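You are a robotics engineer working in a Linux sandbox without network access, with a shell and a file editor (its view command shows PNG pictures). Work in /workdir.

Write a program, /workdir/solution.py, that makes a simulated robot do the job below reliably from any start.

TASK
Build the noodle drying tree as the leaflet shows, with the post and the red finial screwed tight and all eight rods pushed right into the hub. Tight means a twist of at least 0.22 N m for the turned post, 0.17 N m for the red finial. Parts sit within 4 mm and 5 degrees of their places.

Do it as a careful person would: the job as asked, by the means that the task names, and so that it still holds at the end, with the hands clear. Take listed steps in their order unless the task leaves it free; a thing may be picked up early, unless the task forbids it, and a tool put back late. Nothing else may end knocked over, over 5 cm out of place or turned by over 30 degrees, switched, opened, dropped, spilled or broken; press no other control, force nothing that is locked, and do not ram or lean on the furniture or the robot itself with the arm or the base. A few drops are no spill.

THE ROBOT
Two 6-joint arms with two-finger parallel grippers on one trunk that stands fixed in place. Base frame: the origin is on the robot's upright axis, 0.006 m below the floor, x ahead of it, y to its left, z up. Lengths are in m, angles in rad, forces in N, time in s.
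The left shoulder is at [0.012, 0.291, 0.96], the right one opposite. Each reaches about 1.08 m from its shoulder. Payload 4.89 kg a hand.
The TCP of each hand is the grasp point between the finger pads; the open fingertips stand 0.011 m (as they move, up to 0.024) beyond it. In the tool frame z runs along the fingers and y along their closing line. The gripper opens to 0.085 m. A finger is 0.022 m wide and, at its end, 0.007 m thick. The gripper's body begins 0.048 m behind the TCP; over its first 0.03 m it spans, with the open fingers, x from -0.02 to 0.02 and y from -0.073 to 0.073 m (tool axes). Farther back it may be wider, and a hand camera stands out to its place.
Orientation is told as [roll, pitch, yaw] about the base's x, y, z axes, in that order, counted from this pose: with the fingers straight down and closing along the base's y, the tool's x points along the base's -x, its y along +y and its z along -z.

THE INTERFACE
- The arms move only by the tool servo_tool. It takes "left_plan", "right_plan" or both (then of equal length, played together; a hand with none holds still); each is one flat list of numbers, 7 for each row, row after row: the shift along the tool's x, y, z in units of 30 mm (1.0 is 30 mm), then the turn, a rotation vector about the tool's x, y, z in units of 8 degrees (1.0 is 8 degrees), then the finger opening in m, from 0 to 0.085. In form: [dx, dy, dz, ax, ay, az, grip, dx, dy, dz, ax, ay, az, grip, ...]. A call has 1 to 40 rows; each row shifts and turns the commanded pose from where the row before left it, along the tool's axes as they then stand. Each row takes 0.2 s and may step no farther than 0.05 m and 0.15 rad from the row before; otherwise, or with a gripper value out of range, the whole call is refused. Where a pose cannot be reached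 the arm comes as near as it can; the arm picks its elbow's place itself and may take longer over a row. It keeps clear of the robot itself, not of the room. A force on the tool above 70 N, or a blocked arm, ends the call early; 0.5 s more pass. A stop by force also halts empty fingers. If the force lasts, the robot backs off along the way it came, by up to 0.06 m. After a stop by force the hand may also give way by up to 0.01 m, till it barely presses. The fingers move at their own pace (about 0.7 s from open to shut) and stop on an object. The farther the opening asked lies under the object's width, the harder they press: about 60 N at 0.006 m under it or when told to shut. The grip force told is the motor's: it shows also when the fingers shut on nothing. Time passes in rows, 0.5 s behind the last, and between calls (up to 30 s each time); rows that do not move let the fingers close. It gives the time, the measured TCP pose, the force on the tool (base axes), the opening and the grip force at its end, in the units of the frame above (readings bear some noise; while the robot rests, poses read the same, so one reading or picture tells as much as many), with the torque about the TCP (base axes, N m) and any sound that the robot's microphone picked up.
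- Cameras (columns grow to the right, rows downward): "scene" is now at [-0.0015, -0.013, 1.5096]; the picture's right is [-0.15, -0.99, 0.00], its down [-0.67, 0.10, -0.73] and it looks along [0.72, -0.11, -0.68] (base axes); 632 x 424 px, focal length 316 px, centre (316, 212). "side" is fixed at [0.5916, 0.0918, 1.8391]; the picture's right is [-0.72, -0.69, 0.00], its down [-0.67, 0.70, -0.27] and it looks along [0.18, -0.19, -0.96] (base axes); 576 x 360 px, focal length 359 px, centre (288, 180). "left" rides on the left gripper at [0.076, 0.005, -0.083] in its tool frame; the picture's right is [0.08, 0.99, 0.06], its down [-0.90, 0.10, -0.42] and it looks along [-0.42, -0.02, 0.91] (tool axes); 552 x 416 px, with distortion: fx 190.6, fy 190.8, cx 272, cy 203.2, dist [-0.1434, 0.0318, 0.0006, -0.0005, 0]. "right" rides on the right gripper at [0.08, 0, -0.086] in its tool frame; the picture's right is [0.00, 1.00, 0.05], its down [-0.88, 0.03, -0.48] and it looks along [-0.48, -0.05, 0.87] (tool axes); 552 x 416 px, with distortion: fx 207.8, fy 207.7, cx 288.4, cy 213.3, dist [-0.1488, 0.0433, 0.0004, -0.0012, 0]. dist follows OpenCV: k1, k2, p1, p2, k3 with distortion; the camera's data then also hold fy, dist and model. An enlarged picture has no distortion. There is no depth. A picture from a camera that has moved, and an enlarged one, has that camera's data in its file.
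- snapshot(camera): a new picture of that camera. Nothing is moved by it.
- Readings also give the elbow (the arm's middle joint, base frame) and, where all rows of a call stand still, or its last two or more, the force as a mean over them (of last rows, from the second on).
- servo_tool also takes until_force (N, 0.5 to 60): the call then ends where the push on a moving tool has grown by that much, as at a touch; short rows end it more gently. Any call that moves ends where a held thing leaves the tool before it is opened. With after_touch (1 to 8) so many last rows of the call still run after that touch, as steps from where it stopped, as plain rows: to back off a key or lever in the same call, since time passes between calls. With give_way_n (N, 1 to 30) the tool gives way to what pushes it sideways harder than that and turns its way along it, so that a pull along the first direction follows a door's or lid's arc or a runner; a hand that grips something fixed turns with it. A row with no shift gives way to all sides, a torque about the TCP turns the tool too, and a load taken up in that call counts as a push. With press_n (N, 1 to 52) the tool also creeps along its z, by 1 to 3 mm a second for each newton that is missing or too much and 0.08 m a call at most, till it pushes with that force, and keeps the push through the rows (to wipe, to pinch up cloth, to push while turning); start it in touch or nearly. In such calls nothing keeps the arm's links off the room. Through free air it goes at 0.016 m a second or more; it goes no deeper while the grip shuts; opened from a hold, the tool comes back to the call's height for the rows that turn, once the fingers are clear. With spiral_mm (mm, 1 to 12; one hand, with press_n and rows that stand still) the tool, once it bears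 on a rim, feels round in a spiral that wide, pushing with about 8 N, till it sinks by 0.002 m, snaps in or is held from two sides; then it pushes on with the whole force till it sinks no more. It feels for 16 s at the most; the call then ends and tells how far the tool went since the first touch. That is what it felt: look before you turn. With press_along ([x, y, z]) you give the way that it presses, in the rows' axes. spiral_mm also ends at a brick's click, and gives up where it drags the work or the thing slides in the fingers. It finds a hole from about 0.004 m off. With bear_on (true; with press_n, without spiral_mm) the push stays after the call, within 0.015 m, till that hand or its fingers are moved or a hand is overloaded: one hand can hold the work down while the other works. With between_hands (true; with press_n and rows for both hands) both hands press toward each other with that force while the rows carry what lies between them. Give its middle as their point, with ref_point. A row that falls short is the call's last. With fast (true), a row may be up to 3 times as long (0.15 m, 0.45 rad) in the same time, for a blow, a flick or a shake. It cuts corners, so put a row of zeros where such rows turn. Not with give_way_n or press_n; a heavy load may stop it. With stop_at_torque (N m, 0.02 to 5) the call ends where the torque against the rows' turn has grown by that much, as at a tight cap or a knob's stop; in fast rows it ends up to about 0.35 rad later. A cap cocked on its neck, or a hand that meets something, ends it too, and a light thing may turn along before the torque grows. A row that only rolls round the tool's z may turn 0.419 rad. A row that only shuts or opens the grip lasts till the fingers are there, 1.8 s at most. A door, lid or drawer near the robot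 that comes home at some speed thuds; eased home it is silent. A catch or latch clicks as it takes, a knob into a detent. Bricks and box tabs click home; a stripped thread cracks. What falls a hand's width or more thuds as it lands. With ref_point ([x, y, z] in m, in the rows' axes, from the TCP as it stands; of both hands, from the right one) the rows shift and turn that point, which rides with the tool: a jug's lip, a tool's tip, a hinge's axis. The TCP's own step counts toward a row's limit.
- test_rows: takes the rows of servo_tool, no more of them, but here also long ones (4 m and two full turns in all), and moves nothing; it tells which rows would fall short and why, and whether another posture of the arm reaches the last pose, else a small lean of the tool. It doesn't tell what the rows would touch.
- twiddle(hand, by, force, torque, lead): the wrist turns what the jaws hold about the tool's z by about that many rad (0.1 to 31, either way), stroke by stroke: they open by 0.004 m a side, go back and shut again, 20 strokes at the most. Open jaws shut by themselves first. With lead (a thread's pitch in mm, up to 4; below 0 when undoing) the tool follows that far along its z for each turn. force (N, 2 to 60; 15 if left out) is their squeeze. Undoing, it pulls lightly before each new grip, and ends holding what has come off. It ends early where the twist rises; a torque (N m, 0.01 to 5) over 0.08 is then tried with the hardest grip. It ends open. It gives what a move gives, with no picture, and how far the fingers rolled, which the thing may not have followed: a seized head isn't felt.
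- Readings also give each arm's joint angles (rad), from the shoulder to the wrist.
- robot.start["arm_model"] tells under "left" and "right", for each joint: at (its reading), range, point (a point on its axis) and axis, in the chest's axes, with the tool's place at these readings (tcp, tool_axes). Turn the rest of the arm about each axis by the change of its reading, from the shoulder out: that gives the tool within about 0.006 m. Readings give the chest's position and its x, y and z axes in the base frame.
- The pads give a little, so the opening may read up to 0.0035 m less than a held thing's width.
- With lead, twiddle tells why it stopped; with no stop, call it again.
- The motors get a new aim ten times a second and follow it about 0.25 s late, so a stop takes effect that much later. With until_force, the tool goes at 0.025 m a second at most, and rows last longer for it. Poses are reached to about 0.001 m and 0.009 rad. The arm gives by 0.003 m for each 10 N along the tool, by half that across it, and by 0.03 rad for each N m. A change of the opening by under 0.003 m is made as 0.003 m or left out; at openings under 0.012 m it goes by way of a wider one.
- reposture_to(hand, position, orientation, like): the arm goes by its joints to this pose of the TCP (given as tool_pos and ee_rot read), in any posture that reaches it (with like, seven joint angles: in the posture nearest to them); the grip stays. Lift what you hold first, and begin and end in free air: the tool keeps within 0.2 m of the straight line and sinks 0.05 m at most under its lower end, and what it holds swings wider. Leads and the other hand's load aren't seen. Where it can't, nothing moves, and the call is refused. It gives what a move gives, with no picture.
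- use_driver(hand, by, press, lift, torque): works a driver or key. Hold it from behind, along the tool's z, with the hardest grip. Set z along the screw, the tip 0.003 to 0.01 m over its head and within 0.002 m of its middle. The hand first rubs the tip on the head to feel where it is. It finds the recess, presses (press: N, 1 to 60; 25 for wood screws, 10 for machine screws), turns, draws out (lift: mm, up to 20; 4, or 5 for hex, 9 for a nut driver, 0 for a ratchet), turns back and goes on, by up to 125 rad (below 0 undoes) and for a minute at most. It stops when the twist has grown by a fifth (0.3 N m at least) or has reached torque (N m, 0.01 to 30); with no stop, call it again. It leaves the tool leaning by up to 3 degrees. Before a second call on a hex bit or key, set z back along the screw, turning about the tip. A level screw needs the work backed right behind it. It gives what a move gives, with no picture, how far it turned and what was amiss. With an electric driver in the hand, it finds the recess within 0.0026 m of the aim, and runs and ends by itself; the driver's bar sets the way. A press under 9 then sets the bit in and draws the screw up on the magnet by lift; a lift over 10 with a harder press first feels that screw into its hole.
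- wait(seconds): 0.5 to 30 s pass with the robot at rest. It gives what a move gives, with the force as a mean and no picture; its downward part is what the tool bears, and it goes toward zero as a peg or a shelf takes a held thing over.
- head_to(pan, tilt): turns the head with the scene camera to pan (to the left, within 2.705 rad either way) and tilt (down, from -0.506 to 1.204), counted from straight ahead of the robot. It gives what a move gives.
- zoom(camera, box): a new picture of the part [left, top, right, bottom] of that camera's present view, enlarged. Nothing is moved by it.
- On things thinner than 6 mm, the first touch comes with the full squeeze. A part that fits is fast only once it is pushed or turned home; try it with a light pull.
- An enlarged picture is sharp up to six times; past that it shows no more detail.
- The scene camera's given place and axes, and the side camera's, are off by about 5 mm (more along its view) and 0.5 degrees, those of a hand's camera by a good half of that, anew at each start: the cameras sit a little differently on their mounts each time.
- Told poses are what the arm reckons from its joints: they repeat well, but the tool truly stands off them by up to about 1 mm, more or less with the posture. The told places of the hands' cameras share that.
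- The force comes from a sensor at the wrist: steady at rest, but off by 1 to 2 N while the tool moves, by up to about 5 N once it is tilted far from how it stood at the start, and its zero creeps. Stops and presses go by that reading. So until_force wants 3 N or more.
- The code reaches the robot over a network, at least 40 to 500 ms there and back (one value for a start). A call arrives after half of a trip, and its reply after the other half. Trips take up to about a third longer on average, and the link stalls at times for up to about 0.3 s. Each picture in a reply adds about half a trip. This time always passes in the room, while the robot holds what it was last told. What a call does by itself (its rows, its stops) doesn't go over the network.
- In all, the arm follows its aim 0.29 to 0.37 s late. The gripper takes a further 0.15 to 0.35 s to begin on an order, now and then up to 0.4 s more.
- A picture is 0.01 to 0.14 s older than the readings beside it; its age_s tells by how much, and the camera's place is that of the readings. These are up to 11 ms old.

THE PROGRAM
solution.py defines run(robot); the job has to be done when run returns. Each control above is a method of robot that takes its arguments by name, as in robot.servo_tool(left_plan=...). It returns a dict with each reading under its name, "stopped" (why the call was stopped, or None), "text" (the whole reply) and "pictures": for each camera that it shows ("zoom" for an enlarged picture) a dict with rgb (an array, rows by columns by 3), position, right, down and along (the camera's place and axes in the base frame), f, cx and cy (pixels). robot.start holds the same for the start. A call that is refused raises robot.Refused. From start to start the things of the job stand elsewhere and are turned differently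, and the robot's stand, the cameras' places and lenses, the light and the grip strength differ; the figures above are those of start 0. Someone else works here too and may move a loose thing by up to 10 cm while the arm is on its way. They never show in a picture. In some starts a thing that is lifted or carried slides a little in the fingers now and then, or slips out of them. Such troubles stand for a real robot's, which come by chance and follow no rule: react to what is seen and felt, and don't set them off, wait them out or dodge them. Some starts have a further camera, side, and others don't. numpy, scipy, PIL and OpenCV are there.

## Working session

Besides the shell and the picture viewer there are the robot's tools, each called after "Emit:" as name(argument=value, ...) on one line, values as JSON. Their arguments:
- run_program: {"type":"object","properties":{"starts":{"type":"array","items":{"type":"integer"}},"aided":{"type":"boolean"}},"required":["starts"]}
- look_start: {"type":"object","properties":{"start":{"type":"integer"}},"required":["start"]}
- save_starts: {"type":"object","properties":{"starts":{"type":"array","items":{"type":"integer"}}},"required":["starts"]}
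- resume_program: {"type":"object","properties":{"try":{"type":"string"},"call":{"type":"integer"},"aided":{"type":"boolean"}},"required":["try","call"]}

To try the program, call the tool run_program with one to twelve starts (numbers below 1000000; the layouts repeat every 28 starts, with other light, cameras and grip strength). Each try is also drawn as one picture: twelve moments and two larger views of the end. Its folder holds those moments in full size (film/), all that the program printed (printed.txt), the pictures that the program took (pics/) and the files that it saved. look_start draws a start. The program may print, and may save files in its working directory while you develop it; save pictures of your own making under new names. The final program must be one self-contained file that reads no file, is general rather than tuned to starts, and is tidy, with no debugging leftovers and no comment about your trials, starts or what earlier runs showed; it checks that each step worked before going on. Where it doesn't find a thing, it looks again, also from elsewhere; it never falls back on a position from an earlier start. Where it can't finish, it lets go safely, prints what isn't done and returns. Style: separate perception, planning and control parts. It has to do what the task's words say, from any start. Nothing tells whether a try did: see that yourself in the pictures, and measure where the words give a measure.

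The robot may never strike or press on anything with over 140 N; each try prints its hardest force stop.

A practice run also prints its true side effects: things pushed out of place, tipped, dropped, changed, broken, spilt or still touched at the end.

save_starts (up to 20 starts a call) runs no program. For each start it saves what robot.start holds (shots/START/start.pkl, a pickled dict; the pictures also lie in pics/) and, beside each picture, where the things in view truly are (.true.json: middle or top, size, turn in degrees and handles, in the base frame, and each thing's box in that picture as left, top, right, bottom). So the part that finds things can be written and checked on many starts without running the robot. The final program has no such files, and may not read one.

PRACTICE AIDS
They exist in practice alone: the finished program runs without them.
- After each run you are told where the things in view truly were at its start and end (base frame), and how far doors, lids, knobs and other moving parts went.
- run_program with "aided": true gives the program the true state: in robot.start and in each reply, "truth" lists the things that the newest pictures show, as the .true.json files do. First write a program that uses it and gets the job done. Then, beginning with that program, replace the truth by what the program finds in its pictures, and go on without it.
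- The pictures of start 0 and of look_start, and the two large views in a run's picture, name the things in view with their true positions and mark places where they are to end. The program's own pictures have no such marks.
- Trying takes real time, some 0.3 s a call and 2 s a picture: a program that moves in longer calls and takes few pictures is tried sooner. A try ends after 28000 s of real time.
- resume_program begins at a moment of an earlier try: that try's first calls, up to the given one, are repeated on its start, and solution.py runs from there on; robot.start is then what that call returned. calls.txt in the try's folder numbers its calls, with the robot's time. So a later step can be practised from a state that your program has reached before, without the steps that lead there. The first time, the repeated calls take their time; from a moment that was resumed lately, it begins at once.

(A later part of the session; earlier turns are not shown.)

```bash
cd /workdir && wc -l src/* && cat src/60_job* src/32_plan*
```

```text
   139 src/00_head.py
   135 src/05_parts.py
   119 src/10_view.py
   132 src/12_fit.py
   155 src/14_search.py
    98 src/30_kin.py
   334 src/32_plan.py
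   152 src/40_rig.py
   270 src/50_bench.py
   282 src/52_skills.py
   163 src/60_job.py
  1979 total
class Job:
    """The leaflet's steps, in their order. A step that fails is tried again from what is then seen."""

    TRIES = 12

    def __init__(self, robot):
        self.rig = Rig(robot, parts=[])
        self.bench = Bench(self.rig)
        self.hands, self.planner = Hands(self.bench), self.bench.planner
        self.home_gaps = {}  # how far a rod seems to stand out when it has been felt to be home

    def steps(self):
        yield "finding the parts", self.bench.survey
        yield "screwing the post into the foot", self.fit_post
        yield "putting the hub on the post", self.fit_hub
        yield "screwing the finial on", self.fit_finial
        for number in range(1, 9):
            yield f"pushing rod {number} in", partial(self.fit_rods, number)
        yield "checking the rods", self.check_rods

    def part(self, name):
        return self.bench.named(name)[0]

    def socket_for(self, name, base, level, own_level, depth):
        """A socket where a level of the part meets a level of its base; all in mm of the table of kinds."""
        shape, base = self.part(name).shape, self.part(base)
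        return Socket(base, motion((base.shape.level(level) - shape.level(own_level)) * UP), depth * shape.size / 1000)

    def holes(self):
        hub, rod = self.part("hub"), self.part("rod").shape
        return [Socket(hub, frame((0.0185 * rod.size + rod.half) * out + hub.shape.level(13) * UP, out, UP),
                       hub.shape.radius - 0.0185 * rod.size) for out in heading(np.arange(8) * np.pi / 4)]

    def filled(self):
        """The rods in the hub, by the numbers of their holes."""
        return {round(bearing(place(part.pose)) / (np.pi / 4)) % 8: part
                for part in self.bench.mounted() if part.shape.name == "rod"}

    def screw_on(self, part, socket):
        if part.carrier is not socket.base:
            self.hands.start_thread(part, socket)
        self.hands.screw_down(part)

    def fit_post(self):
        self.screw_on(self.part("post"), self.socket_for("post", "foot", 30, 12, 12))

    def fit_hub(self):
        self.hands.plug_in(self.part("hub"), [self.socket_for("hub", "post", 166.8, 0, 55.2)])

    def fit_finial(self):
        self.screw_on(self.part("finial"), self.socket_for("finial", "hub", 44, 0, 11.2))

    def fit_rods(self, count):
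        """Adds rods, each next to those before, till the hub has so many."""
        while len(self.filled()) < count:
            filled = self.filled()
            holes = [hole for k, hole in enumerate(self.holes())
                     if k not in filled and (not filled or (k + 1) % 8 in filled or (k - 1) % 8 in filled)]
            held = [rod for rod in self.bench.named("rod") if rod.carrier in HANDS]
            rod = held[0] if held else self.choose_rod(holes)
            self.hands.plug_in(rod, holes)

    def choose_rod(self, holes):
        """The rod that is easiest to bring to one of the holes; turns the hub first if that helps much."""
        lying = [rod for rod in self.bench.named("rod") if rod.carrier is None]
        nearest = {min(lying, key=lambda rod: norm(place(rod.pose) - arm.base)) for arm in self.rig.arms.values()}
        costs = {rod: self.planner.pick(rod, holes).cost for rod in lying if rod in nearest}
        if min(costs.values()) > 4.5:
            costs = {rod: self.planner.pick(rod, holes).cost for rod in lying}
        rod = min(costs, key=costs.get)
        note("rod costs", np.array(list(costs.values())))  #DBG
        if costs[rod] > 4.5 and self.filled():
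            self.bring_holes_round(rod, holes, costs[rod] - 2.5)
        return rod

    def bring_holes_round(self, rod, holes, worth):
        """Turns the hub, if that lowers the cost of fitting the rod to less than `worth`."""
        hub, costs = self.part("hub"), {}
        pose = hub.pose
        for angle in np.radians([45, -45, 90, -90, 135, -135]):
            hub.pose = swung(pose, angle, np.zeros(3))
            costs[angle] = self.planner.pick(rod, holes).cost
        hub.pose = pose
        angles = sorted((angle for angle in costs if costs[angle] < worth), key=costs.get)
        note("turn costs", np.array(list(costs.values())))  #DBG
        if angles:
            self.turn_hub(angles)

    def turn_hub(self, angles):
        """Turns the hub by one of the angles, if one of its rods is in reach for that."""
        handle, grip, angle = min(((handle, *self.planner.turning(handle, angles, place(self.bench.foot.pose)))
                                   for handle in self.filled().values()), key=lambda plan: plan[1].cost)
        note("turn", angle, grip.hand, grip.cost)  #DBG
        if grip.cost < HOPELESS:
            self.hands.turn_hub(handle, grip, angle)

    def check_rods(self):
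        """Looks the tree over, and pushes home each rod that has crept out."""
        self.fit_rods(8)
        for _ in range(8):
            gaps = self.bench.inspect_tree()
            if any(rod.lost for rod in self.bench.named("rod")):
                raise Trouble("a rod is not seen in the hub")
            rod = max(self.bench.named("rod"), key=lambda rod: gaps[rod] - self.home_gaps.get(rod, 0))
            if gaps[rod] - self.home_gaps.get(rod, 0) < 0.0022:
                return
            grip, angle = self.planner.turning(rod, [0.0], place(self.bench.foot.pose))
            if grip.cost > HOPELESS / 2:
                self.turn_hub(np.radians([90, -90, 135, -135, 45]))
            else:
                self.home_gaps[rod] = gaps[rod] - self.hands.turn_hub(rod, grip, angle) - 0.001
        raise Trouble("the rods do not stay home")

    def take_stock(self, failures):
        """Notes what the hands have lost and finds what is missing; the more has failed, the more thoroughly."""
        bench = self.bench
        for part in bench.held():
            if not self.rig.holds(part.carrier):
                part.pose, part.carrier, part.lost = bench.where(part), None, True
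                bench.tree_in_doubt = True
            elif failures == self.TRIES // 2:
                self.hands.lay_down(part)
                part.lost = True
        if bench.table.space is not None and (bench.tree_in_doubt or failures % 3 == 2):
            bench.inspect_tree()
        for part in bench.parts:
            if part.lost:
                bench.find_again(part)

    def persist(self, step):
        self.planner.shunned.clear()
        for failures in range(self.TRIES):
            try:
                self.take_stock(failures)
                return step()
            except Trouble as trouble:
                note("TROUBLE", trouble)  #DBG
                if failures == self.TRIES - 1:
                    raise

    def withdraw(self):
        """Lays down what the hands still hold and takes them out of the way, as far as that can be done."""
        for hand in HANDS * 3:
            with suppress(Trouble):
                for part in self.bench.held():
                    if part.carrier == hand and self.rig.holds(hand):
                        self.hands.lay_down(part)
                self.bench.go_home(hand)


def run(robot):
    job = Job(robot)
    steps = list(job.steps())
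    for index, (title, step) in enumerate(steps):
        note("=====", title, job.rig.reply["clock"])  #DBG
        try:
            job.persist(step)
        except Trouble as trouble:
            print(f"Stopped because {trouble}. Not done: {', '.join(title for title, _ in steps[index:])}.")
            break
    else:
        print("The noodle drying tree is built.")
    job.withdraw()
Grasps = namedtuple("Grasps", "pose width cost")  # tool poses in the part's frame
Grip = namedtuple("Grip", "hand pose width cost")  # one chosen grasp
Leg = namedtuple("Leg", "start end narrow")  # from one posture to another, each joint moving evenly
Socket = namedtuple("Socket", "base pose depth")  # a part goes in along its -z, by `depth`, to this pose on `base`

PLAY = 0.011  # how much wider than a part the fingers open
WIDE_PLAY = 0.035  # and how much wider while the camera looks at it
STANDOFF = 0.05  # how far before a grasp the hand stops to look
HOPELESS = 25.0  # a plan that costs this much would touch something
HANDOVER_COST = 12.0
FIRST_STROKE = 0.9  # the turn that starts a thread
TURNED_OVER = motion(turn=np.pi * X)


def spins(count):
    return motion(turn=np.linspace(0, 2 * np.pi, count, endpoint=False)[:, None] * UP)


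def backed(pose, distance=STANDOFF):
    return pose @ motion(-distance * UP)


def lifted(pose):
    return motion(0.03 * UP) @ backed(pose, 0.003)


def swung(pose, angles, centre):
    """A pose turned about the upright line through a centre."""
    return motion(turn=np.asarray(angles)[..., None] * UP, about=centre) @ pose


def symmetries(shape, count):
    """Turns that leave a part as good as it was."""
    return np.concatenate([spins(count), spins(count) @ TURNED_OVER]) if shape.name == "rod" else spins(count)


def approaches(shape, count):
    """Turns about its axis from which a part can be pinched; the hub's boss lines itself up in the jaws."""
    if shape.kind.sides == 8:
        return np.concatenate([spins(8) @ motion(turn=skew * UP) for skew in (0, -0.14, 0.14)]), np.repeat([0, 4, 4], 8)
    return symmetries(shape, count), 0


@lru_cache(maxsize=None)
def grasps_of(shape):
    """All pinches across a part's axis, from one side of it, that keep the gripper off the part."""
    height, slant, side, depth = combinations(shape.level(shape.kind.pinches), np.radians(np.arange(0, 181, 7.5)),
                                              (-1, 1), (0.004, 0.0065, 0.009, 0.014))
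    width = 2 * shape.radius_at(height)
    forward = np.sin(slant)[:, None] * X - np.cos(slant)[:, None] * UP
    pose = frame(height[:, None] * UP - (fingertip(width) - depth)[:, None] * forward, forward,
                 np.cross(side[:, None] * Y, forward))
    free = np.ones(len(pose), bool)
    for distance, play in ((0, 0.007), (0.012, PLAY), (0.025, PLAY)):
        balls = moved(backed(pose, distance), gripper_balls(width + play))
        free &= np.all(shape.distance(balls[..., :3]) - balls[..., 3] > 0.0014 + 0.1 * balls[..., 3], 1)
    balls = moved(pose, gripper_balls(width))
    free &= np.all(shape.distance(balls[..., :3]) - balls[..., 3] > -0.001, 1)
    cost = (2.75 * ramp(depth, 0.011, 0) + 0.3 * ramp(depth, 0.015, 0) + 3 * ramp(shape.half - height, 0.009, 0)
            + 15 * np.abs(height * np.sin(slant)))
    return Grasps(pose[free], width[free], cost[free])


def cheapest(costs, extra):
    """The index and total of the least of `costs` plus `extra`, which is reckoned only where it can matter."""
    order = np.argsort(costs, axis=None)
    best = None, np.inf
    for start in range(0, np.isfinite(costs).sum(), 300):
        batch = np.unravel_index(order[start:min(start + 300, np.isfinite(costs).sum())], costs.shape)
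        if costs[batch][0] >= min(best[1], 2 * HOPELESS):
            break
        totals = costs[batch] + extra(*batch)
        if totals.min() < best[1]:
            best = tuple(index[totals.argmin()] for index in batch), totals.min()
    return best


class Planner:
    """Chooses grasps and ways by their cost: awkward postures and nearness to things cost, contact is hopeless."""

    def __init__(self, rig, table, parts):
        self.rig, self.table, self.parts = rig, table, parts
        self.shunned = []  # tool poses at which something has just gone wrong

    def strain(self, hand, poses):
        """The cost of the arm's postures; infinite out of reach."""
        q = self.rig.arms[hand].solve(poses)
        tilt = np.arccos(np.clip(-poses[..., 2, 2], -1, 1))
        cost = (4 * ramp(q[..., 2], 0.65, 0.15) ** 2 + ramp(np.abs(q[..., 5]), 2.6, 3.0)
                + 1.5 * tilt ** 2 + 6 * ramp(tilt, 1.0, 1.6))
        for pose in self.shunned:
            cost = cost + 3 * np.all(np.abs(poses - pose) < (0.25, 0.25, 0.25, 0.012), (-1, -2))
        return np.where(q[..., 2] > 0.15, cost, np.inf)

    def crowding(self, hand, poses, opening, ignore=(), margin=0.003):
        """The cost of how near the arm, and what it holds, come to other things."""
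        opening = np.broadcast_to(opening, poses.shape[:-2])
        balls = [self.rig.balls(hand, poses, opening)]
        balls += [moved(poses @ part.pose, part.shape.balls) for part in self.parts
                  if part.carrier == hand and part not in ignore]
        balls = np.nan_to_num(np.concatenate(balls, -2))
        centres, radii = balls[..., :3], balls[..., 3]
        distance = self.table.distance(centres)
        for part in self.parts:
            if part not in ignore and part.carrier != hand and (part.carrier or not part.lost):
                pose = part.where(self.rig.tools)
                near = np.abs(centres - place(pose)).max(-1) < part.shape.extent + 1.5 * radii + np.max(margin)
                distance[near] = np.minimum(distance[near], part.shape.distance(apply(inverse(pose), centres[near])))
        other = self.rig.balls(OTHER[hand])
        gap, nearest = cKDTree(other[:, :3]).query(centres, distance_upper_bound=0.2)
        distance = np.minimum(distance, gap - other[nearest % len(other), 3])
        squeeze = np.max(1 - (distance - radii) / (margin + 0.45 * radii), -1).clip(0, 4)
        return 4 * squeeze ** 2 + 60 * np.maximum(squeeze - 0.75, 0)

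    def mounting(self, hand, shape, grasps, sockets, count=24):
        """For each grasp: the least cost of putting the part into a socket, that socket and the tool's pose."""
        homes = np.array([socket.base.where(self.rig.tools) @ socket.pose for socket in sockets])
        poses = homes[:, None] @ symmetries(shape, count) @ grasps.pose[:, None, None]
        stages = [motion(share * (sockets[0].depth + 0.025) * axis(homes))[:, None] @ poses for share in (0, 0.5, 1)]
        mouths = place(homes) - shape.half * axis(homes)
        cost = (np.maximum(self.strain(hand, poses), self.strain(hand, stages[-1]))
                + self.blindness(hand, poses, mouths[:, None]))
        if shape.name in THREADS:
            stages.append(swung(poses, -FIRST_STROKE, mouths[0]))
            cost = cost + self.swing_strain(hand, poses, -FIRST_STROKE, mouths[0])
        shortlist = np.argsort(cost.reshape(len(cost), -1), 1)[:, :count // 3]
        index = (np.arange(len(cost))[:, None], *np.unravel_index(shortlist, cost.shape[1:]))
        cost, ok = cost[index], np.isfinite(cost[index])
        held = [part for part in self.parts if part.carrier in HANDS]
        opening = np.broadcast_to(grasps.width[:, None] + PLAY, ok.shape)[ok]
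        with self.rig.imagined_home(OTHER[hand]):
            cost[ok] += np.max([self.crowding(hand, stage[index][ok], opening, held) for stage in stages], 0)
        best = np.arange(len(cost)), cost.argmin(1)
        return cost[best], index[1][best], poses[index][best]

    def blindness(self, hand, poses, spots):
        """The cost of working at spots that lie far from the hand's camera, or behind the gripper."""
        eye = place(self.rig.mounts[hand])
        sight = np.einsum("...ji,...j->...i", poses[..., :3, :3], spots - place(poses)) - eye
        passing = eye[2] + sight[..., 2] * eye[0] / np.maximum(-sight[..., 0], 0.01)
        return 20 * (norm(sight) - 0.1) + 8 * ramp(passing, 0.025, 0.0)

    def swing_strain(self, hand, poses, angle, centre):
        """The worst strain while poses turn about an upright line; infinite where the wrist would have to unwind."""
        way = np.array([swung(poses, share * angle, centre) for share in np.linspace(0, 1, 3 + int(abs(angle) / 0.8))])
        jumps = np.abs(np.diff(self.rig.arms[hand].solve(way)[..., 5], axis=0)).max(0) > 2
        return np.where(jumps, np.inf, self.strain(hand, way).max(0))

    def pick(self, part, sockets, hands=HANDS):
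        """The best grip on a lying part, minding that it is to go into one of the sockets."""
        grasps, (turns, skew_cost) = grasps_of(part.shape), approaches(part.shape, 72)
        local = turns @ grasps.pose[:, None]
        poses = part.pose @ local
        best = Grip(None, None, None, np.inf)
        for hand in hands:
            cost = np.maximum(self.strain(hand, poses), self.strain(hand, lifted(poses)))
            usable = np.isfinite(cost).any(1)
            if not usable.any():
                continue
            onward = self.mounting(hand, part.shape, Grasps(*(field[usable] for field in grasps)), sockets)[0]
            cost[usable] += (grasps.cost[usable] + np.minimum(onward, HANDOVER_COST))[:, None] + skew_cost

            def crowding(i, j):
                stages = [(poses[i, j], 0), (poses[i, j], PLAY), (backed(poses[i, j], 0.025), PLAY),
                          (backed(poses[i, j]), WIDE_PLAY), (lifted(poses[i, j]), 0)]
                return np.max([self.crowding(hand, stage, grasps.width[i] + play, [part]) for stage, play in stages], 0)

            with self.rig.imagined_home(OTHER[hand]):
                index, total = cheapest(np.where(cost < best.cost, cost, np.inf), crowding)
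            if total < best.cost:
                best = Grip(hand, local[index], grasps.width[index[0]], total)
        return best

    def handover(self, part, sockets):
        """Where the hand that holds a part should offer it, and the other hand's grip on it."""
        giver, taker = part.carrier, OTHER[part.carrier]
        grasps, (turns, skew_cost) = grasps_of(part.shape), approaches(part.shape, 12)
        onward = self.mounting(taker, part.shape, grasps, sockets)[0]
        local = motion(turn=bearing(axis(inverse(part.pose), 1)) * UP * (part.shape.kind.sides > 8)) @ turns
        local = local @ grasps.pose[:, None]
        holding = moved(inverse(part.pose), gripper_balls(self.rig.opening(giver) + PLAY))
        taking = moved(local, gripper_balls(grasps.width + PLAY)[:, None])
        gap = np.min([np.min(norm(taking[..., :3] - ball[:3]) - 1.25 * (taking[..., 3] + ball[3]), -1)
                      for ball in holding], 0)
        spread = np.arccos(np.clip(axis(local) @ axis(inverse(part.pose)), -1, 1))
        cost = (grasps.cost + np.minimum(onward, HANDOVER_COST + 3))[:, None] + skew_cost + 2 * ramp(gap, 0.01, 0)
        cost = np.where(gap > 0.001, cost + 3 * ramp(spread, 1.6, 3), np.inf)
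        i, j = np.unravel_index(np.argsort(cost, axis=None)[:40], cost.shape)

        front = np.arange(0.6, 0.9, 0.02)[:, None] * X
        spot = front[np.argmax(self.table.margin(front) > 0.13)] + (self.table.height + 0.22) * UP
        tilt, toward, roll = combinations(np.radians([15, 30, 45, 60, 75]), *[np.radians(np.arange(0, 360, 20))] * 2)
        attitudes = motion(turn=tilt[:, None] * heading(toward)) @ frame(np.zeros(3), -UP, heading(roll))
        spots = spot + np.array([(0, 0, 0), (-0.08, 0, 0.16)])
        offers = (motion(spots)[:, None] @ attitudes @ motion(-place(part.pose))).reshape(-1, 4, 4)
        takes = offers[:, None] @ part.pose @ local[i, j]
        total = self.strain(giver, offers)[:, None] + self.strain(taker, takes) + cost[i, j]

        def crowding(offer, take):
            first = self.rig.balls(giver, offers[offer], np.full(len(offer), 0.04))
            second = self.rig.balls(taker, takes[offer, take], grasps.width[i[take]])
            first, second = first[:, first[0, :, 3] > 0.03, None], second[:, None, second[0, :, 3] > 0.02]
            between = np.min(norm(first[..., :3] - second[..., :3]) - first[..., 3] - second[..., 3], (1, 2))
            with self.rig.imagined_home(taker):
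                giving = self.crowding(giver, offers[offer], 0.04, margin=0.03)
            with self.rig.imagined_home(giver):
                receiving = self.crowding(taker, takes[offer, take], 0.04, [part], 0.03)
            return (giving + receiving + HOPELESS * ramp(between, 0.05, 0.01) ** 2
                    + 0.2 * self.strain(giver, backed(offers[offer])) + 0.2 * self.strain(taker, backed(takes[offer, take])))

        index, total = cheapest(total, crowding)
        if total > HOPELESS + HANDOVER_COST:
            raise Trouble(f"the {part.shape.name} cannot be passed to the other hand")
        offer, take = index
        return offers[offer], Grip(taker, local[i[take], j[take]], grasps.width[i[take]], total)

    def turning(self, part, angles, centre):
        """The best grip on a mounted part for turning it about the tree by one of the angles, and that angle.

        Earlier angles are preferred; on a thread, so are upright and wide grips.
        """
        grasps, turns = grasps_of(part.shape), symmetries(part.shape, 24)
        local = turns @ grasps.pose[:, None]
        poses = part.where(self.rig.tools) @ local
        grasp, turn = np.nonzero(poses[..., 2, 2] < -0.45)
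        poses, best = poses[grasp, turn], (Grip(None, None, None, np.inf), 0.0)
        weakness = (part.shape.name in THREADS) * (8 * norm(poses[:, :2, 2]) + 5 * ramp(grasps.width[grasp], 0.03, 0.018))
        for hand, (rank, angle) in itertools.product(HANDS, enumerate(angles)):
            cost = (self.swing_strain(hand, poses, angle, centre) + 0.3 * self.strain(hand, backed(poses, 0.035))
                    + grasps.cost[grasp] + 0.7 * rank + weakness)

            def crowding(i):
                opening = grasps.width[grasp[i]] + PLAY
                riders = [other for other in self.parts if other.carrier is not None]
                way = swung(poses[i], np.linspace(0.25, 1, 4)[:, None] * angle, centre)
                return np.maximum(self.crowding(hand, poses[i], opening, [part]),
                                  self.crowding(hand, way, opening, riders).max(0))

            with self.rig.imagined_home(OTHER[hand]):
                index, total = cheapest(np.where(cost < best[0].cost, cost, np.inf), crowding)
            if total < best[0].cost:
                best = Grip(hand, local[grasp[index], turn[index]], grasps.width[grasp[index]], total), angle
        return best

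    def laying(self, part):
        """The tool's pose for laying a held part down on a free spot of the table."""
        hand, shape = part.carrier, part.shape
        spots = self.table.grid[::10, ::10].reshape(-1, 3)
        room = np.minimum(self.table.margin(spots) - 0.05, self.table.space[::10, ::10, 0].ravel())
        for other in self.parts:
            if other.carrier is None and not other.lost:
                room = np.minimum(room, other.shape.distance(apply(inverse(other.pose), spots + 0.015 * UP)))
        spots = spots[room > min(shape.extent + 0.02, room.max() - 0.01)]
        rests = [rest for rest in shape.kind.rests if shape.name != "rod" or rest[1] < 10]
        lying = np.concatenate([poses[::max(1, len(poses) // 12)] for poses in resting_poses(shape, rests)])
        tools = (lying[:, None] @ symmetries(shape, 24) @ inverse(part.pose)).reshape(-1, 4, 4)
        poses = motion(spots)[:, None] @ tools[np.argsort(tools[:, 2, 2])[:60]]
        cost = self.strain(hand, poses) + 3 * norm(place(poses) - place(self.rig.tools[hand]))
        index, _ = cheapest(cost, lambda i, j: self.crowding(hand, poses[i, j], self.rig.opening(hand) + PLAY, [part]))
        if index is None:
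            raise Trouble(f"there is no spot to lay the {shape.name} down")
        return poses[index]

    def vantage(self, hand, near, target):
        """A pose of the hand, turned like `near` and not far from it, from which its camera sees a part well."""
        shifts = np.stack(combinations((-0.04, 0, 0.04, 0.08), (-0.04, 0, 0.04), (0, -0.04, -0.08)), -1)
        poses, pose = near @ motion(shifts), target.where(self.rig.tools)
        seen = []
        for tool in poses:
            view = self.rig.preview(hand, tool)
            eye = apply(inverse(pose), view.eye)
            shown = view.shows(apply(pose, target.shape.outline(eye, 40)[0]), target)
            seen.append(shown.sum() / max(len(shown), 1) * ramp(norm(eye), 0.07, 0.11))
        cost = self.strain(hand, poses) + self.crowding(hand, poses, self.rig.opening(hand), margin=0.02)
        return poses[np.argmin(cost + 12 * norm(shifts) - 6 * np.minimum(seen, 0.85))]

    def lookout(self, hand, spot, target, roll):
        """A pose above all clutter from which the hand's camera sees a spot of the table and a target."""
        outward = unit((spot - self.rig.arms[hand].base) * (1, 1, 0))
        nearer, extra = combinations(np.arange(0, 0.7, 0.03), (0, 0.3, -0.3))
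        eyes = spot * (1, 1, 0) - nearer[:, None] * outward + (self.table.height + 0.49) * UP
        right = heading(bearing(outward) + np.pi / 2 + (roll + extra) * self.rig.arms[hand].mirror[1, 1])
        poses = frame(eyes, (spot + target) / 2 - eyes, right) @ motion(turn=-0.3 * X) @ inverse(self.rig.mounts[hand])
        return poses[np.argmax(self.strain(hand, poses) < 3.5)]

    def route(self, hand, goal):
        """The legs that lead the hand through free air to a goal.

        The legs of the shortest way through a set of waypoints are checked, and made dearer, till that way stays.
        """
        rig, arm, ends = self.rig, self.rig.arms[hand], np.array([self.rig.tools[hand], goal])
        inward = bearing(arm.base - place(ends))
        shifts = [up * (UP + 0.1 * heading(inward)) for up in (0.05, 0.13, 0.26)]
        shifts += [up * UP + (0.05 + 0.3 * up) * heading(inward + turn)
                   for up in (0.02, 0.13, 0.26) for turn in np.arange(5) * 0.4 * np.pi]
        nodes = arm.solve(np.concatenate([ends, backed(ends, 0.06), backed(ends, 0.16), *(motion(shifts) @ ends),
                                          [rig.homes[hand]]]))
        nodes[0] = rig.posture(hand)
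        if np.isnan(nodes[1, 0]):
            raise Trouble("a pose is out of reach")
        nodes = nodes[~np.isnan(nodes[:, 0])]
        spots, opening = place(arm.forward(nodes)), max(rig.opening(hand), rig.asked[hand])
        costs = 0.5 + 4 * norm(spots[:, None] - spots) + 0.5 * np.abs(nodes[:, None] - nodes).max(-1)
        worst = {}
        while True:
            order, previous = [1], dijkstra(costs, indices=0, return_predecessors=True)[1]
            while order[0]:
                order.insert(0, previous[order[0]])
            legs = [tuple(sorted(leg)) for leg in zip(order, order[1:])]
            if all(leg in worst for leg in legs):
                if max(worst[leg] for leg in legs) > 2: note("route", hand, order, np.array([worst[leg] for leg in legs]), len(worst))  #DBG
                return [Leg(nodes[a], nodes[b], worst[leg] > 5) for a, b, leg in zip(order, order[1:], legs)]
            for a, b in set(legs) - set(worst):
                poses = sweep(arm, nodes[a], nodes[b], 0.4)
                away = norm(place(poses)[:, None] - place(ends)).min(1, keepdims=True)
                crowding = self.crowding(hand, poses, opening, margin=np.minimum(0.004 + 0.3 * away, 0.04))
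                costs[a, b] = costs[b, a] = costs[a, b] + 0.5 * crowding.sum() + crowding.max()
                worst[a, b] = crowding.max()


def sweep(arm, start, end, pace=1.0):
    """Tool poses from one posture to another, without the first, at most `pace` times a row's limit apart."""
    coarse = arm.forward(np.linspace(start, end, 13))
    steps = inverse(coarse[:-1]) @ coarse[1:]
    count = 12 * max(norm(place(steps)).max() / 0.044, norm(turn_of(steps)).max() / 0.135) / pace
    return arm.forward(np.linspace(start, end, int(count) + 2)[1:])


def lined_up(tool, held, home):
    """The tool's pose that brings the axis and middle of a held part onto those of its home."""
    way = axis(held) * np.sign(axis(held) @ axis(home))
    return motion(place(home) - place(held), turn_between(way, axis(home)), place(held)) @ tool
```

```bash
cd /workdir && cat src/52_skills.py src/40_rig.py
```

```text
class Hands:
    """Taking, passing, joining and turning parts. Each of these checks itself and raises Trouble if it fails."""

    def __init__(self, bench):
        self.bench, self.rig, self.planner = bench, bench.rig, bench.planner

    def reach_for(self, part, grip):
        """Brings the open fingers round a part, after a last look at it from close by."""
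        bench, rig, hand = self.bench, self.rig, grip.hand
        planned = bench.where(part) @ grip.pose
        rig.asked[hand] = min(grip.width + WIDE_PLAY, 0.085)
        bench.go(hand, backed(planned, STANDOFF if np.isfinite(self.planner.strain(hand, backed(planned))) else 0.035))
        if part.carrier is None:
            bench.watch_lying(hand, part)
        elif part.carrier in HANDS:
            if fit_widely([(part, bench.look_at(hand, part))], Freedom(part, 0.003, 0.03)) < 0.45:
                raise Trouble(f"the {hand} hand does not see the {part.shape.name} that it is offered")
        else:
            bench.watch_tree(hand)
        pose = bench.where(part) @ grip.pose
        if norm(place(pose) - place(planned)) > 0.007:
            raise Trouble(f"the {part.shape.name} has moved")
        rig.asked[hand] = grip.width + PLAY
        rig.settle(hand, backed(pose, 0.03))
        stop = rig.slide(hand, pose, 0.004, until_force=7)
        note("reach", hand, (place(pose) - place(planned)) * 1000, (place(inverse(pose) @ rig.tools[hand])) * 1000, stop)  #DBG
        if stop and norm(place(rig.tools[hand]) - place(pose)) > 0.003:
            rig.slide(hand, backed(pose, 0.035))
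            self.planner.shunned.append(pose)
            raise Trouble(f"the fingers met something beside the {part.shape.name}")

    def close_on(self, part, grip, squeeze=0.008):
        self.rig.set_fingers(grip.hand, grip.width - squeeze)
        note("closed", self.rig.opening(grip.hand) - grip.width, self.rig.reply[grip.hand + "_finger_force"], self.rig.force(grip.hand))  #DBG
        if not -0.0045 < self.rig.opening(grip.hand) - grip.width < 0.004:
            self.planner.shunned.append(self.rig.tools[grip.hand])
            self.let_go(grip.hand, max(grip.width, self.rig.opening(grip.hand)))
            raise Trouble(f"the {grip.hand} hand did not get hold of the {part.shape.name}")

    def let_go(self, hand, width=None):
        self.rig.set_fingers(hand, (width or self.rig.opening(hand)) + PLAY)
        self.rig.slide(hand, backed(self.rig.tools[hand], 0.04))

    def take(self, part, grip):
        """Takes a part from the table or from the other hand."""
        rig, giver = self.rig, part.carrier
        note("take", part.shape.name, grip.hand, "cost", grip.cost, "at", place(grip.pose), axis(grip.pose), "tool", axis(self.bench.where(part) @ grip.pose))  #DBG
        self.reach_for(part, grip)
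        self.close_on(part, grip)
        part.pose, part.carrier = inverse(grip.pose), grip.hand
        if giver:
            self.let_go(giver)
        else:
            tool = rig.tools[grip.hand]
            rig.follow(grip.hand, np.concatenate([line(tool, lifted(tool), 0.01), [backed(lifted(tool), 0.015)]]))
        self.bench.watch_held(part)

    def plan_mounting(self, part, sockets):
        """For a part as it now sits in the hand: the cost of mounting it, the socket and the tool's pose there."""
        held = Grasps(inverse(part.pose)[None], np.array([self.rig.opening(part.carrier)]), np.zeros(1))
        costs, indices, poses = self.planner.mounting(part.carrier, part.shape, held, sockets, 72)
        note("mounting cost", costs[0], axis(poses[0]))  #DBG
        return costs[0], sockets[indices[0]], poses[0]

    def fetch(self, part, sockets):
        """Gets a part into a hand that can mount it. Returns the socket and the tool's pose there."""
        if part.carrier is None:
            grip = self.planner.pick(part, sockets)
            if grip.cost > HOPELESS + HANDOVER_COST + 10:
                raise Trouble(f"no hand can get at the {part.shape.name}")
            self.bench.go_home(OTHER[grip.hand])
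            self.take(part, grip)
        for patience in (2, 4, 8, 12):
            cost, socket, pose = self.plan_mounting(part, sockets)
            if cost < HANDOVER_COST + patience:
                self.bench.go_home(OTHER[part.carrier])
                return socket, pose
            offer, grip = self.planner.handover(part, sockets)
            self.bench.go_home(grip.hand)
            self.bench.go(part.carrier, offer)
            self.bench.watch_held(part)
            self.take(part, grip)
        raise Trouble(f"no hand can bring the {part.shape.name} to its place")

    def present(self, part, sockets):
        """Brings a part just before a socket, in line with it. Returns the socket and the tool's pose when home."""
        bench, rig = self.bench, self.rig
        socket, pose = self.fetch(part, sockets)
        hand = part.carrier

        def aim(gap):
            return lined_up(pose, pose @ part.pose, bench.where(socket.base) @ socket.pose @ motion(gap * UP))

        landmark = socket.base if socket.base.shape.name == "hub" else bench.foot
        bench.go(hand, self.planner.vantage(hand, aim(socket.depth + 0.025), landmark))
        bench.watch_tree(hand)
        for _ in range(3):
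            bench.watch_held(part)
            bench.go(hand, aim(socket.depth + 0.014))
            if bench.watch_joint(part, socket) > 0.7:
                break
        rig.settle(hand, aim(socket.depth + 0.004))
        return socket, aim(0)

    def push(self, hand, home, way):
        """Pushes gently toward the tool's home pose till it gets no farther. Returns how far short of home it stops."""
        rig = self.rig
        short = (place(home) - place(rig.tools[hand])) @ way
        for _ in range(6):
            stop = rig.slide(hand, motion(0.01 * way) @ home, 0.0012, until_force=float(4 - 3 * way[2]))
            before, short = short, (place(home) - place(rig.tools[hand])) @ way
            note("push", apply(inverse(frame(place(home), -way, UP + .1 * X)), place(rig.tools[hand])) * 1000, rig.force(hand), bool(stop))  #DBG
            if not stop or before - short < 0.0006:
                break
        return short

    def sideways_push(self, hand, way, idle):
        """Leans on what has stopped the tool; returns the direction in which that pushes it aside, if it does."""
        rig = self.rig
        rig.follow(hand, np.array([motion(0.0012 * way) @ rig.aims[hand]] * 4))
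        force = rig.force(hand) - idle
        aside = force - (force @ way) * way
        note("lean", force @ way, aside)  #DBG
        return unit(aside) if norm(aside) > max(-0.27 * force @ way, 0.5) else None

    def work_in(self, hand, home, socket):
        """Pushes a held part into a socket: it yields to a chamfer, and feels about if it meets the rim.

        Returns whether the part came to a stop at its home.
        """
        rig, seat = self.rig, self.bench.where(socket.base) @ socket.pose
        way, idle = -axis(seat), rig.force(hand)
        for offset in ((0, 0), (2.5, 0), (-2.5, 0), (0, 2.5), (0, -2.5), (5, 0), (-5, 0)):
            aim = motion(seat[:3, :2] @ offset / 1000) @ home
            for nudges in range(4):
                if nudges or any(offset):
                    rig.slide(hand, motion(-(short + 0.002) * way) @ aim, 0.002)
                short = self.push(hand, aim, way)
                if short < 0.003:
                    return short > -0.008
                aside = self.sideways_push(hand, way, idle)
                rig.slide(hand, motion(-0.003 * way) @ rig.aims[hand])
                if aside is None:
                    break
                aim = motion(0.0013 * aside) @ aim
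            if short < 0.7 * socket.depth:
                break
        return False

    def attach(self, part, socket, gap=0.0):
        """Notes that a held part now sits in a socket, and lets go of it."""
        hand, held = part.carrier, inverse(self.bench.where(socket.base)) @ self.bench.where(part)
        part.pose = frame(apply(socket.pose, gap * UP), axis(socket.pose), axis(held, 0))
        part.carrier, part.seat = socket.base, socket.pose
        self.let_go(hand)

    def plug_in(self, part, sockets):
        """Slides a part all the way into one of the sockets."""
        socket, home = self.present(part, sockets)
        rig, hand, out = self.rig, part.carrier, axis(self.bench.where(socket.base) @ socket.pose)
        if not self.work_in(hand, home, socket) or not rig.holds(hand):
            inside = socket.depth + (place(home) - place(rig.tools[hand])) @ out
            rig.slide(hand, motion((inside + 0.015) * out) @ rig.tools[hand], 0.004)
            self.planner.shunned.append(home)
            raise Trouble(f"the {part.shape.name} did not go in")
        rig.slide(hand, motion(-0.0007 * out) @ rig.aims[hand])
        self.attach(part, socket)

    def start_thread(self, part, socket):
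        """Sets a threaded part on, gives it a first turn and tries it with a light pull."""
        rig = self.rig
        socket, home = self.present(part, [socket])
        hand = part.carrier
        short = self.push(hand, home, -UP)
        press = dict(press_n=6, press_along=(-rig.tools[hand][2, :3]).tolist())
        if short > socket.depth - 0.002:
            rig.stay(hand, 3, spiral_mm=3, **press)
            note("spiral", rig.reply["text"][-300:])  #DBG
        stop = rig.swing(hand, -FIRST_STROKE, place(self.bench.where(part)), step=0.06, **press)
        seated = rig.tools[hand]
        note("first stroke", (place(seated) - place(home))[2] * 1000, rig.force(hand), stop)  #DBG
        for _ in range(2):  # the first pull only takes the press off
            stop = rig.slide(hand, motion(0.015 * UP) @ seated, 0.001, until_force=6)
            note("pull", (place(rig.tools[hand]) - place(seated)) * 1000, rig.force(hand), bool(stop))  #DBG
            if not stop or not rig.holds(hand):
                raise Trouble(f"the thread of the {part.shape.name} did not catch")
        self.attach(part, socket, seated[2, 3] - home[2, 3])

    def screw_down(self, part):
        """Turns a started part, stroke by stroke, till it is tight."""
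        bench, rig = self.bench, self.rig
        grip, stroke = self.planner.turning(part, (-5.0, -3.0, -2.2, -1.5, -0.9), place(bench.foot.pose))
        note("screw", grip.hand, grip.cost, stroke, grip.width, grip.hand and axis(grip.pose))  #DBG
        if grip.cost > HOPELESS + 10:
            raise Trouble(f"no hand can turn the {part.shape.name}")
        hand = grip.hand
        bench.go_home(OTHER[hand])
        self.reach_for(part, grip)
        start, centre = bench.where(part) @ grip.pose, place(bench.foot.pose)
        snug = tight = False
        for _ in range(6 + int(60 / -stroke)):
            rig.settle(hand, start)
            if snug:
                snug, tight = False, self.tighten(part, grip, centre)
                if tight:
                    break
            else:
                snug, sunk, felt = self.spin_down(part, grip, stroke, centre)
                start, centre = motion(felt - sunk * UP) @ start, centre + felt
            rig.swing(hand, angle_near(start @ inverse(rig.tools[hand]), -stroke / 2), centre)
        self.let_go(hand, grip.width)
        if not tight:
            self.planner.shunned.append(start)
            raise Trouble(f"the {part.shape.name} does not get tight")
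        note("tight, gap left", (part.pose[2, 3] - part.seat[2, 3]) * 1000)  #DBG
        part.pose = part.seat

    def spin_down(self, part, grip, stroke, centre):
        """One stroke with a soft grip.

        Returns whether the twist rose, how far the part sank, and how far off the centre its axis was felt to be.
        """
        rig, hand = self.rig, grip.hand
        self.close_on(part, grip, squeeze=0.003)
        gripped = rig.tools[hand]
        stop = rig.swing(hand, stroke, centre, LEAD * stroke, stop_at_torque=0.11)
        turn = rig.tools[hand] @ inverse(gripped)
        sunk = min(-LEAD * angle_near(turn, stroke / 2), part.pose[2, 3] - part.seat[2, 3])
        note("stroke", angle_near(turn, stroke / 2), rig.twist(hand, centre), rig.force(hand), pivot_offset(turn, centre) * 1000, bool(stop))  #DBG
        part.pose = motion(-sunk * UP) @ part.pose
        rig.set_fingers(hand, grip.width + PLAY)
        return bool(stop), sunk, pivot_offset(turn, centre)

    def tighten(self, part, grip, centre):
        """Turns on in small steps with a hard grip, bearing down so that the foot does not spin, and opens.

        Returns whether the part came to a hard stop with a twist well past tight.
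        """
        rig, hand = self.rig, grip.hand
        slack, twists = rig.twist(hand, centre), [0.0]
        self.close_on(part, grip)
        rig.slide(hand, motion(-0.003 * UP) @ rig.aims[hand])
        for count in range(75):
            rig.follow(hand, swung(rig.aims[hand], [-0.011] * 2, centre))
            twists.append(rig.twist(hand, centre) - slack)
            seated = twists[-1] > np.clip(np.median(twists[-7:]) + 0.12, FIRM_TWIST, 1.5 * FIRM_TWIST)
            if seated or count > 4 and max(twists[-4:]) < 0.06:
                break
        note("  force", rig.force(hand))  #DBG
        rig.slide(hand, motion(0.003 * UP) @ rig.aims[hand])
        rig.set_fingers(hand, grip.width + PLAY)
        drift = rig.twist(hand, centre) - slack
        note("  twists", np.round(twists, 2), "drift", drift)  #DBG
        return seated and twists[-1] - drift > 1.25 * THREADS[part.shape.name]

    def turn_hub(self, rod, grip, angle):
        """Swings the hub round by one of its rods, then pushes that rod home. Returns how far it went in."""
        bench, rig = self.bench, self.rig
        bench.go_home(OTHER[grip.hand])
        self.reach_for(rod, grip)
        self.close_on(rod, grip)
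        if angle:
            start = rig.tools[grip.hand]
            rig.swing(grip.hand, angle, place(bench.foot.pose), step=0.05)
            rod.carrier.pose = swung(rod.carrier.pose, turn_of(rig.tools[grip.hand] @ inverse(start))[2], np.zeros(3))
            note("hub turned", angle, rig.force(grip.hand))  #DBG
        inward = unit((place(bench.foot.pose) - place(bench.where(rod))) * (1, 1, 0))
        short = self.push(grip.hand, motion(0.015 * inward) @ rig.tools[grip.hand], inward)
        rig.slide(grip.hand, motion(0.0007 * inward) @ rig.aims[grip.hand])
        self.let_go(grip.hand)
        rod.pose = rod.seat
        return 0.015 - short

    def lay_down(self, part):
        """Lays a held part on a free spot of the table."""
        hand, pose = part.carrier, self.planner.laying(part)
        self.bench.go(hand, motion(0.03 * UP) @ pose)
        self.rig.slide(hand, motion(-0.01 * UP) @ pose, 0.002, until_force=4)
        part.pose, part.carrier = self.bench.where(part), None
        self.let_go(hand)


# ======================================================================================
# Control
# ======================================================================================

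class Rig:
    """The robot: its readings, its moves and its cameras."""

    def __init__(self, robot, parts):
        self.robot, self.parts, start = robot, parts, robot.start
        self.arms = {hand: Arm(hand, start["arm_model"][hand], np.array(start["chest position"])) for hand in HANDS}
        self.homes = {hand: frame(self.arms[hand].base * (1, 0.9, 1) + (0.4, 0, 0.25), -UP, -X) for hand in HANDS}
        self.read(start)
        self.aims, self.checks = dict(self.tools), dict.fromkeys(HANDS, 1)
        self.asked = {hand: min(self.opening(hand), 0.085) for hand in HANDS}
        self.lenses = {camera: Lens() for camera in ("scene", *HANDS)}
        self.cameras = {camera: View(start["pictures"][camera], lens) for camera, lens in self.lenses.items()}
        self.mounts = {hand: inverse(self.tools[hand]) @ self.cameras[hand].pose for hand in HANDS}

    def read(self, reply):
        self.reply = reply
        self.tools = {hand: motion(reply[hand + "_tool_pos"],
                                   Rotation.from_euler("xyz", reply[hand + "_ee_rot"]).as_rotvec())
                      @ frame(np.zeros(3), -UP, -X) for hand in HANDS}

    def opening(self, hand):
        return self.reply[hand + "_opening"]

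    def holds(self, hand):
        """Whether something keeps the fingers from shutting as far as asked."""
        return self.opening(hand) > self.asked[hand] + 0.002

    def force(self, hand):
        return np.array(self.reply[hand + "_ft_force"])

    def twist(self, hand, centre):
        """The torque on the hand about the upright line through a centre."""
        return (self.reply[hand + "_moment"] + np.cross(place(self.tools[hand]) - centre, self.force(hand)))[2]

    def posture(self, hand):
        return self.arms[hand].solve(self.tools[hand], strict=False)

    def balls(self, hand, poses=None, opening=None):
        """Balls that stand in for an arm: as it is now, or with its tool at given poses."""
        if poses is None:
            poses, opening = self.tools[hand], self.opening(hand)
        gripper = gripper_balls(opening, place(backed(self.mounts[hand], 0.02)))
        return np.concatenate([moved(poses, gripper), self.arms[hand].balls(self.arms[hand].solve(poses, False))], -2)

    @contextmanager
    def imagined_home(self, hand):
        """Lets plans be made as if this hand had gone home already."""
        tools = self.tools
        self.tools = {**tools, hand: self.homes[hand]}
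        try:
            yield
        finally:
            self.tools = tools

    def preview(self, camera, tool=None):
        """The geometry of a camera's whole picture: now, or with its hand at a given pose."""
        view = copy.copy(self.cameras[camera])
        view.parts, view.tools = self.parts, self.tools if tool is None else {**self.tools, camera: tool}
        view.balls = np.concatenate([self.balls(hand, view.tools[hand], self.opening(hand)) for hand in HANDS])
        if camera in HANDS:
            view.pose = view.tools[camera] @ self.mounts[camera]
        return view

    def look(self, camera, points=None, border=0.012):
        """A new picture: the whole view, or an enlargement that frames the points."""
        view = self.preview(camera)
        if points is None:
            picture = self.robot.snapshot(camera=camera)["pictures"][camera]
        else:
            pixels = view.project(np.reshape(points, (-1, 1, 3)) + border * np.r_[np.eye(3), -np.eye(3)])
            low, high = np.clip([pixels.min((0, 1)), pixels.max((0, 1))], 0, view.size)
            size = view.size * np.clip(np.max((high - low) / view.size), 1 / 6, 1)
            low = np.clip((low + high - size) / 2, 0, view.size - size)
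            picture = self.robot.zoom(camera=camera, box=[int(x) for x in np.r_[low, low + size]])["pictures"]["zoom"]
        return View(picture, view.lens, view.tools, view.balls, view.parts)

    def turn_head(self, pan):
        self.read(self.robot.head_to(pan=pan, tilt=self.reply["head pan, tilt"][1]))
        self.cameras["scene"] = self.look("scene")

    def follow(self, hand, poses, **options):
        """Leads the tool through the poses, one to a row. Returns why it stopped early, or None.

        Rows count from the commanded pose, the aim, which the robot does not tell; it is reckoned along here.
        """
        for chunk in np.array_split(poses, -(-len(poses) // 40)):
            way = np.concatenate([[self.aims[hand]], chunk])
            steps = inverse(way[:-1]) @ chunk
            rows = np.c_[place(steps) / 0.03, turn_of(steps) / np.radians(8), np.full(len(steps), self.asked[hand])]
            try:
                self.read(self.robot.servo_tool(**{hand + "_plan": rows.ravel().tolist()}, **options))
            except self.robot.Refused as refusal:
                raise Trouble(f"a move of the {hand} hand was refused: {refusal}") from refusal
            stop, self.aims[hand] = self.reply["stopped"], chunk[-1]
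            if stop and "row's line" in stop:
                way = np.concatenate([way[:1]] + [line(start, end, 0.0002) for start, end in zip(way, chunk)])
                self.aims[hand] = way[np.argmin(norm(place(way) - place(self.tools[hand])))]
            elif stop or "press_n" in options:
                self.aims[hand], self.checks[hand] = self.tools[hand], 0
            if stop:
                return stop
        return None

    def check_aim(self, hand):
        """In free air the tool scatters round its aim, so the mean of their differences corrects the reckoning."""
        aim, tool = self.aims[hand], self.tools[hand]
        self.checks[hand] = min(self.checks[hand] + 1, 4) if norm(place(tool) - place(aim)) < 0.002 else 1
        self.aims[hand] = motion((place(tool) - place(aim)) / self.checks[hand],
                                 turn_of(tool @ inverse(aim)) / self.checks[hand], place(aim)) @ aim

    def stay(self, hand, rows, **options):
        return self.follow(hand, np.array([self.aims[hand]] * rows), **options)

    def set_fingers(self, hand, opening):
        self.asked[hand] = float(np.clip(opening, 0, 0.085))
        self.stay(hand, 3)

    def travel(self, hand, legs):
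        """Goes through free air from posture to posture; along narrow legs slowly, ready to stop at a touch."""
        for narrow, group in itertools.groupby(legs, lambda leg: leg.narrow):
            ways = [sweep(self.arms[hand], leg.start, leg.end) for leg in group]
            stop = self.follow(hand, np.concatenate([np.concatenate([way, way[-1:]]) for way in ways]),
                               **(dict(until_force=9) if narrow else {}))
            if stop:
                raise Trouble(f"the {hand} hand was stopped on its way: {stop}")
        self.check_aim(hand)

    def slide(self, hand, pose, step=0.015, **options):
        """Goes straight to a pose. Returns why it stopped early, or None."""
        return self.follow(hand, line(self.aims[hand], pose, step), **options)

    def settle(self, hand, pose):
        """Goes gently and straight to a pose in free air."""
        for _ in range(3):
            stop = self.follow(hand, np.concatenate([line(self.aims[hand], pose, 0.008, 0.05), [pose]]))
            if stop:
                raise Trouble(f"the {hand} hand was stopped on its way: {stop}")
            self.check_aim(hand)
            if self.checks[hand] > 1:
                break

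    def swing(self, hand, angle, centre, rise=0.0, step=0.14, **options):
        """Turns the tool about the upright line through a centre while it rises. Returns why it stopped, or None."""
        share = np.r_[np.linspace(0, 1, int(abs(angle) / step) + 2)[1:], 1, 1]
        return self.follow(hand, motion(share[:, None] * rise * UP) @ swung(self.tools[hand], share * angle, centre),
                           **options)
```

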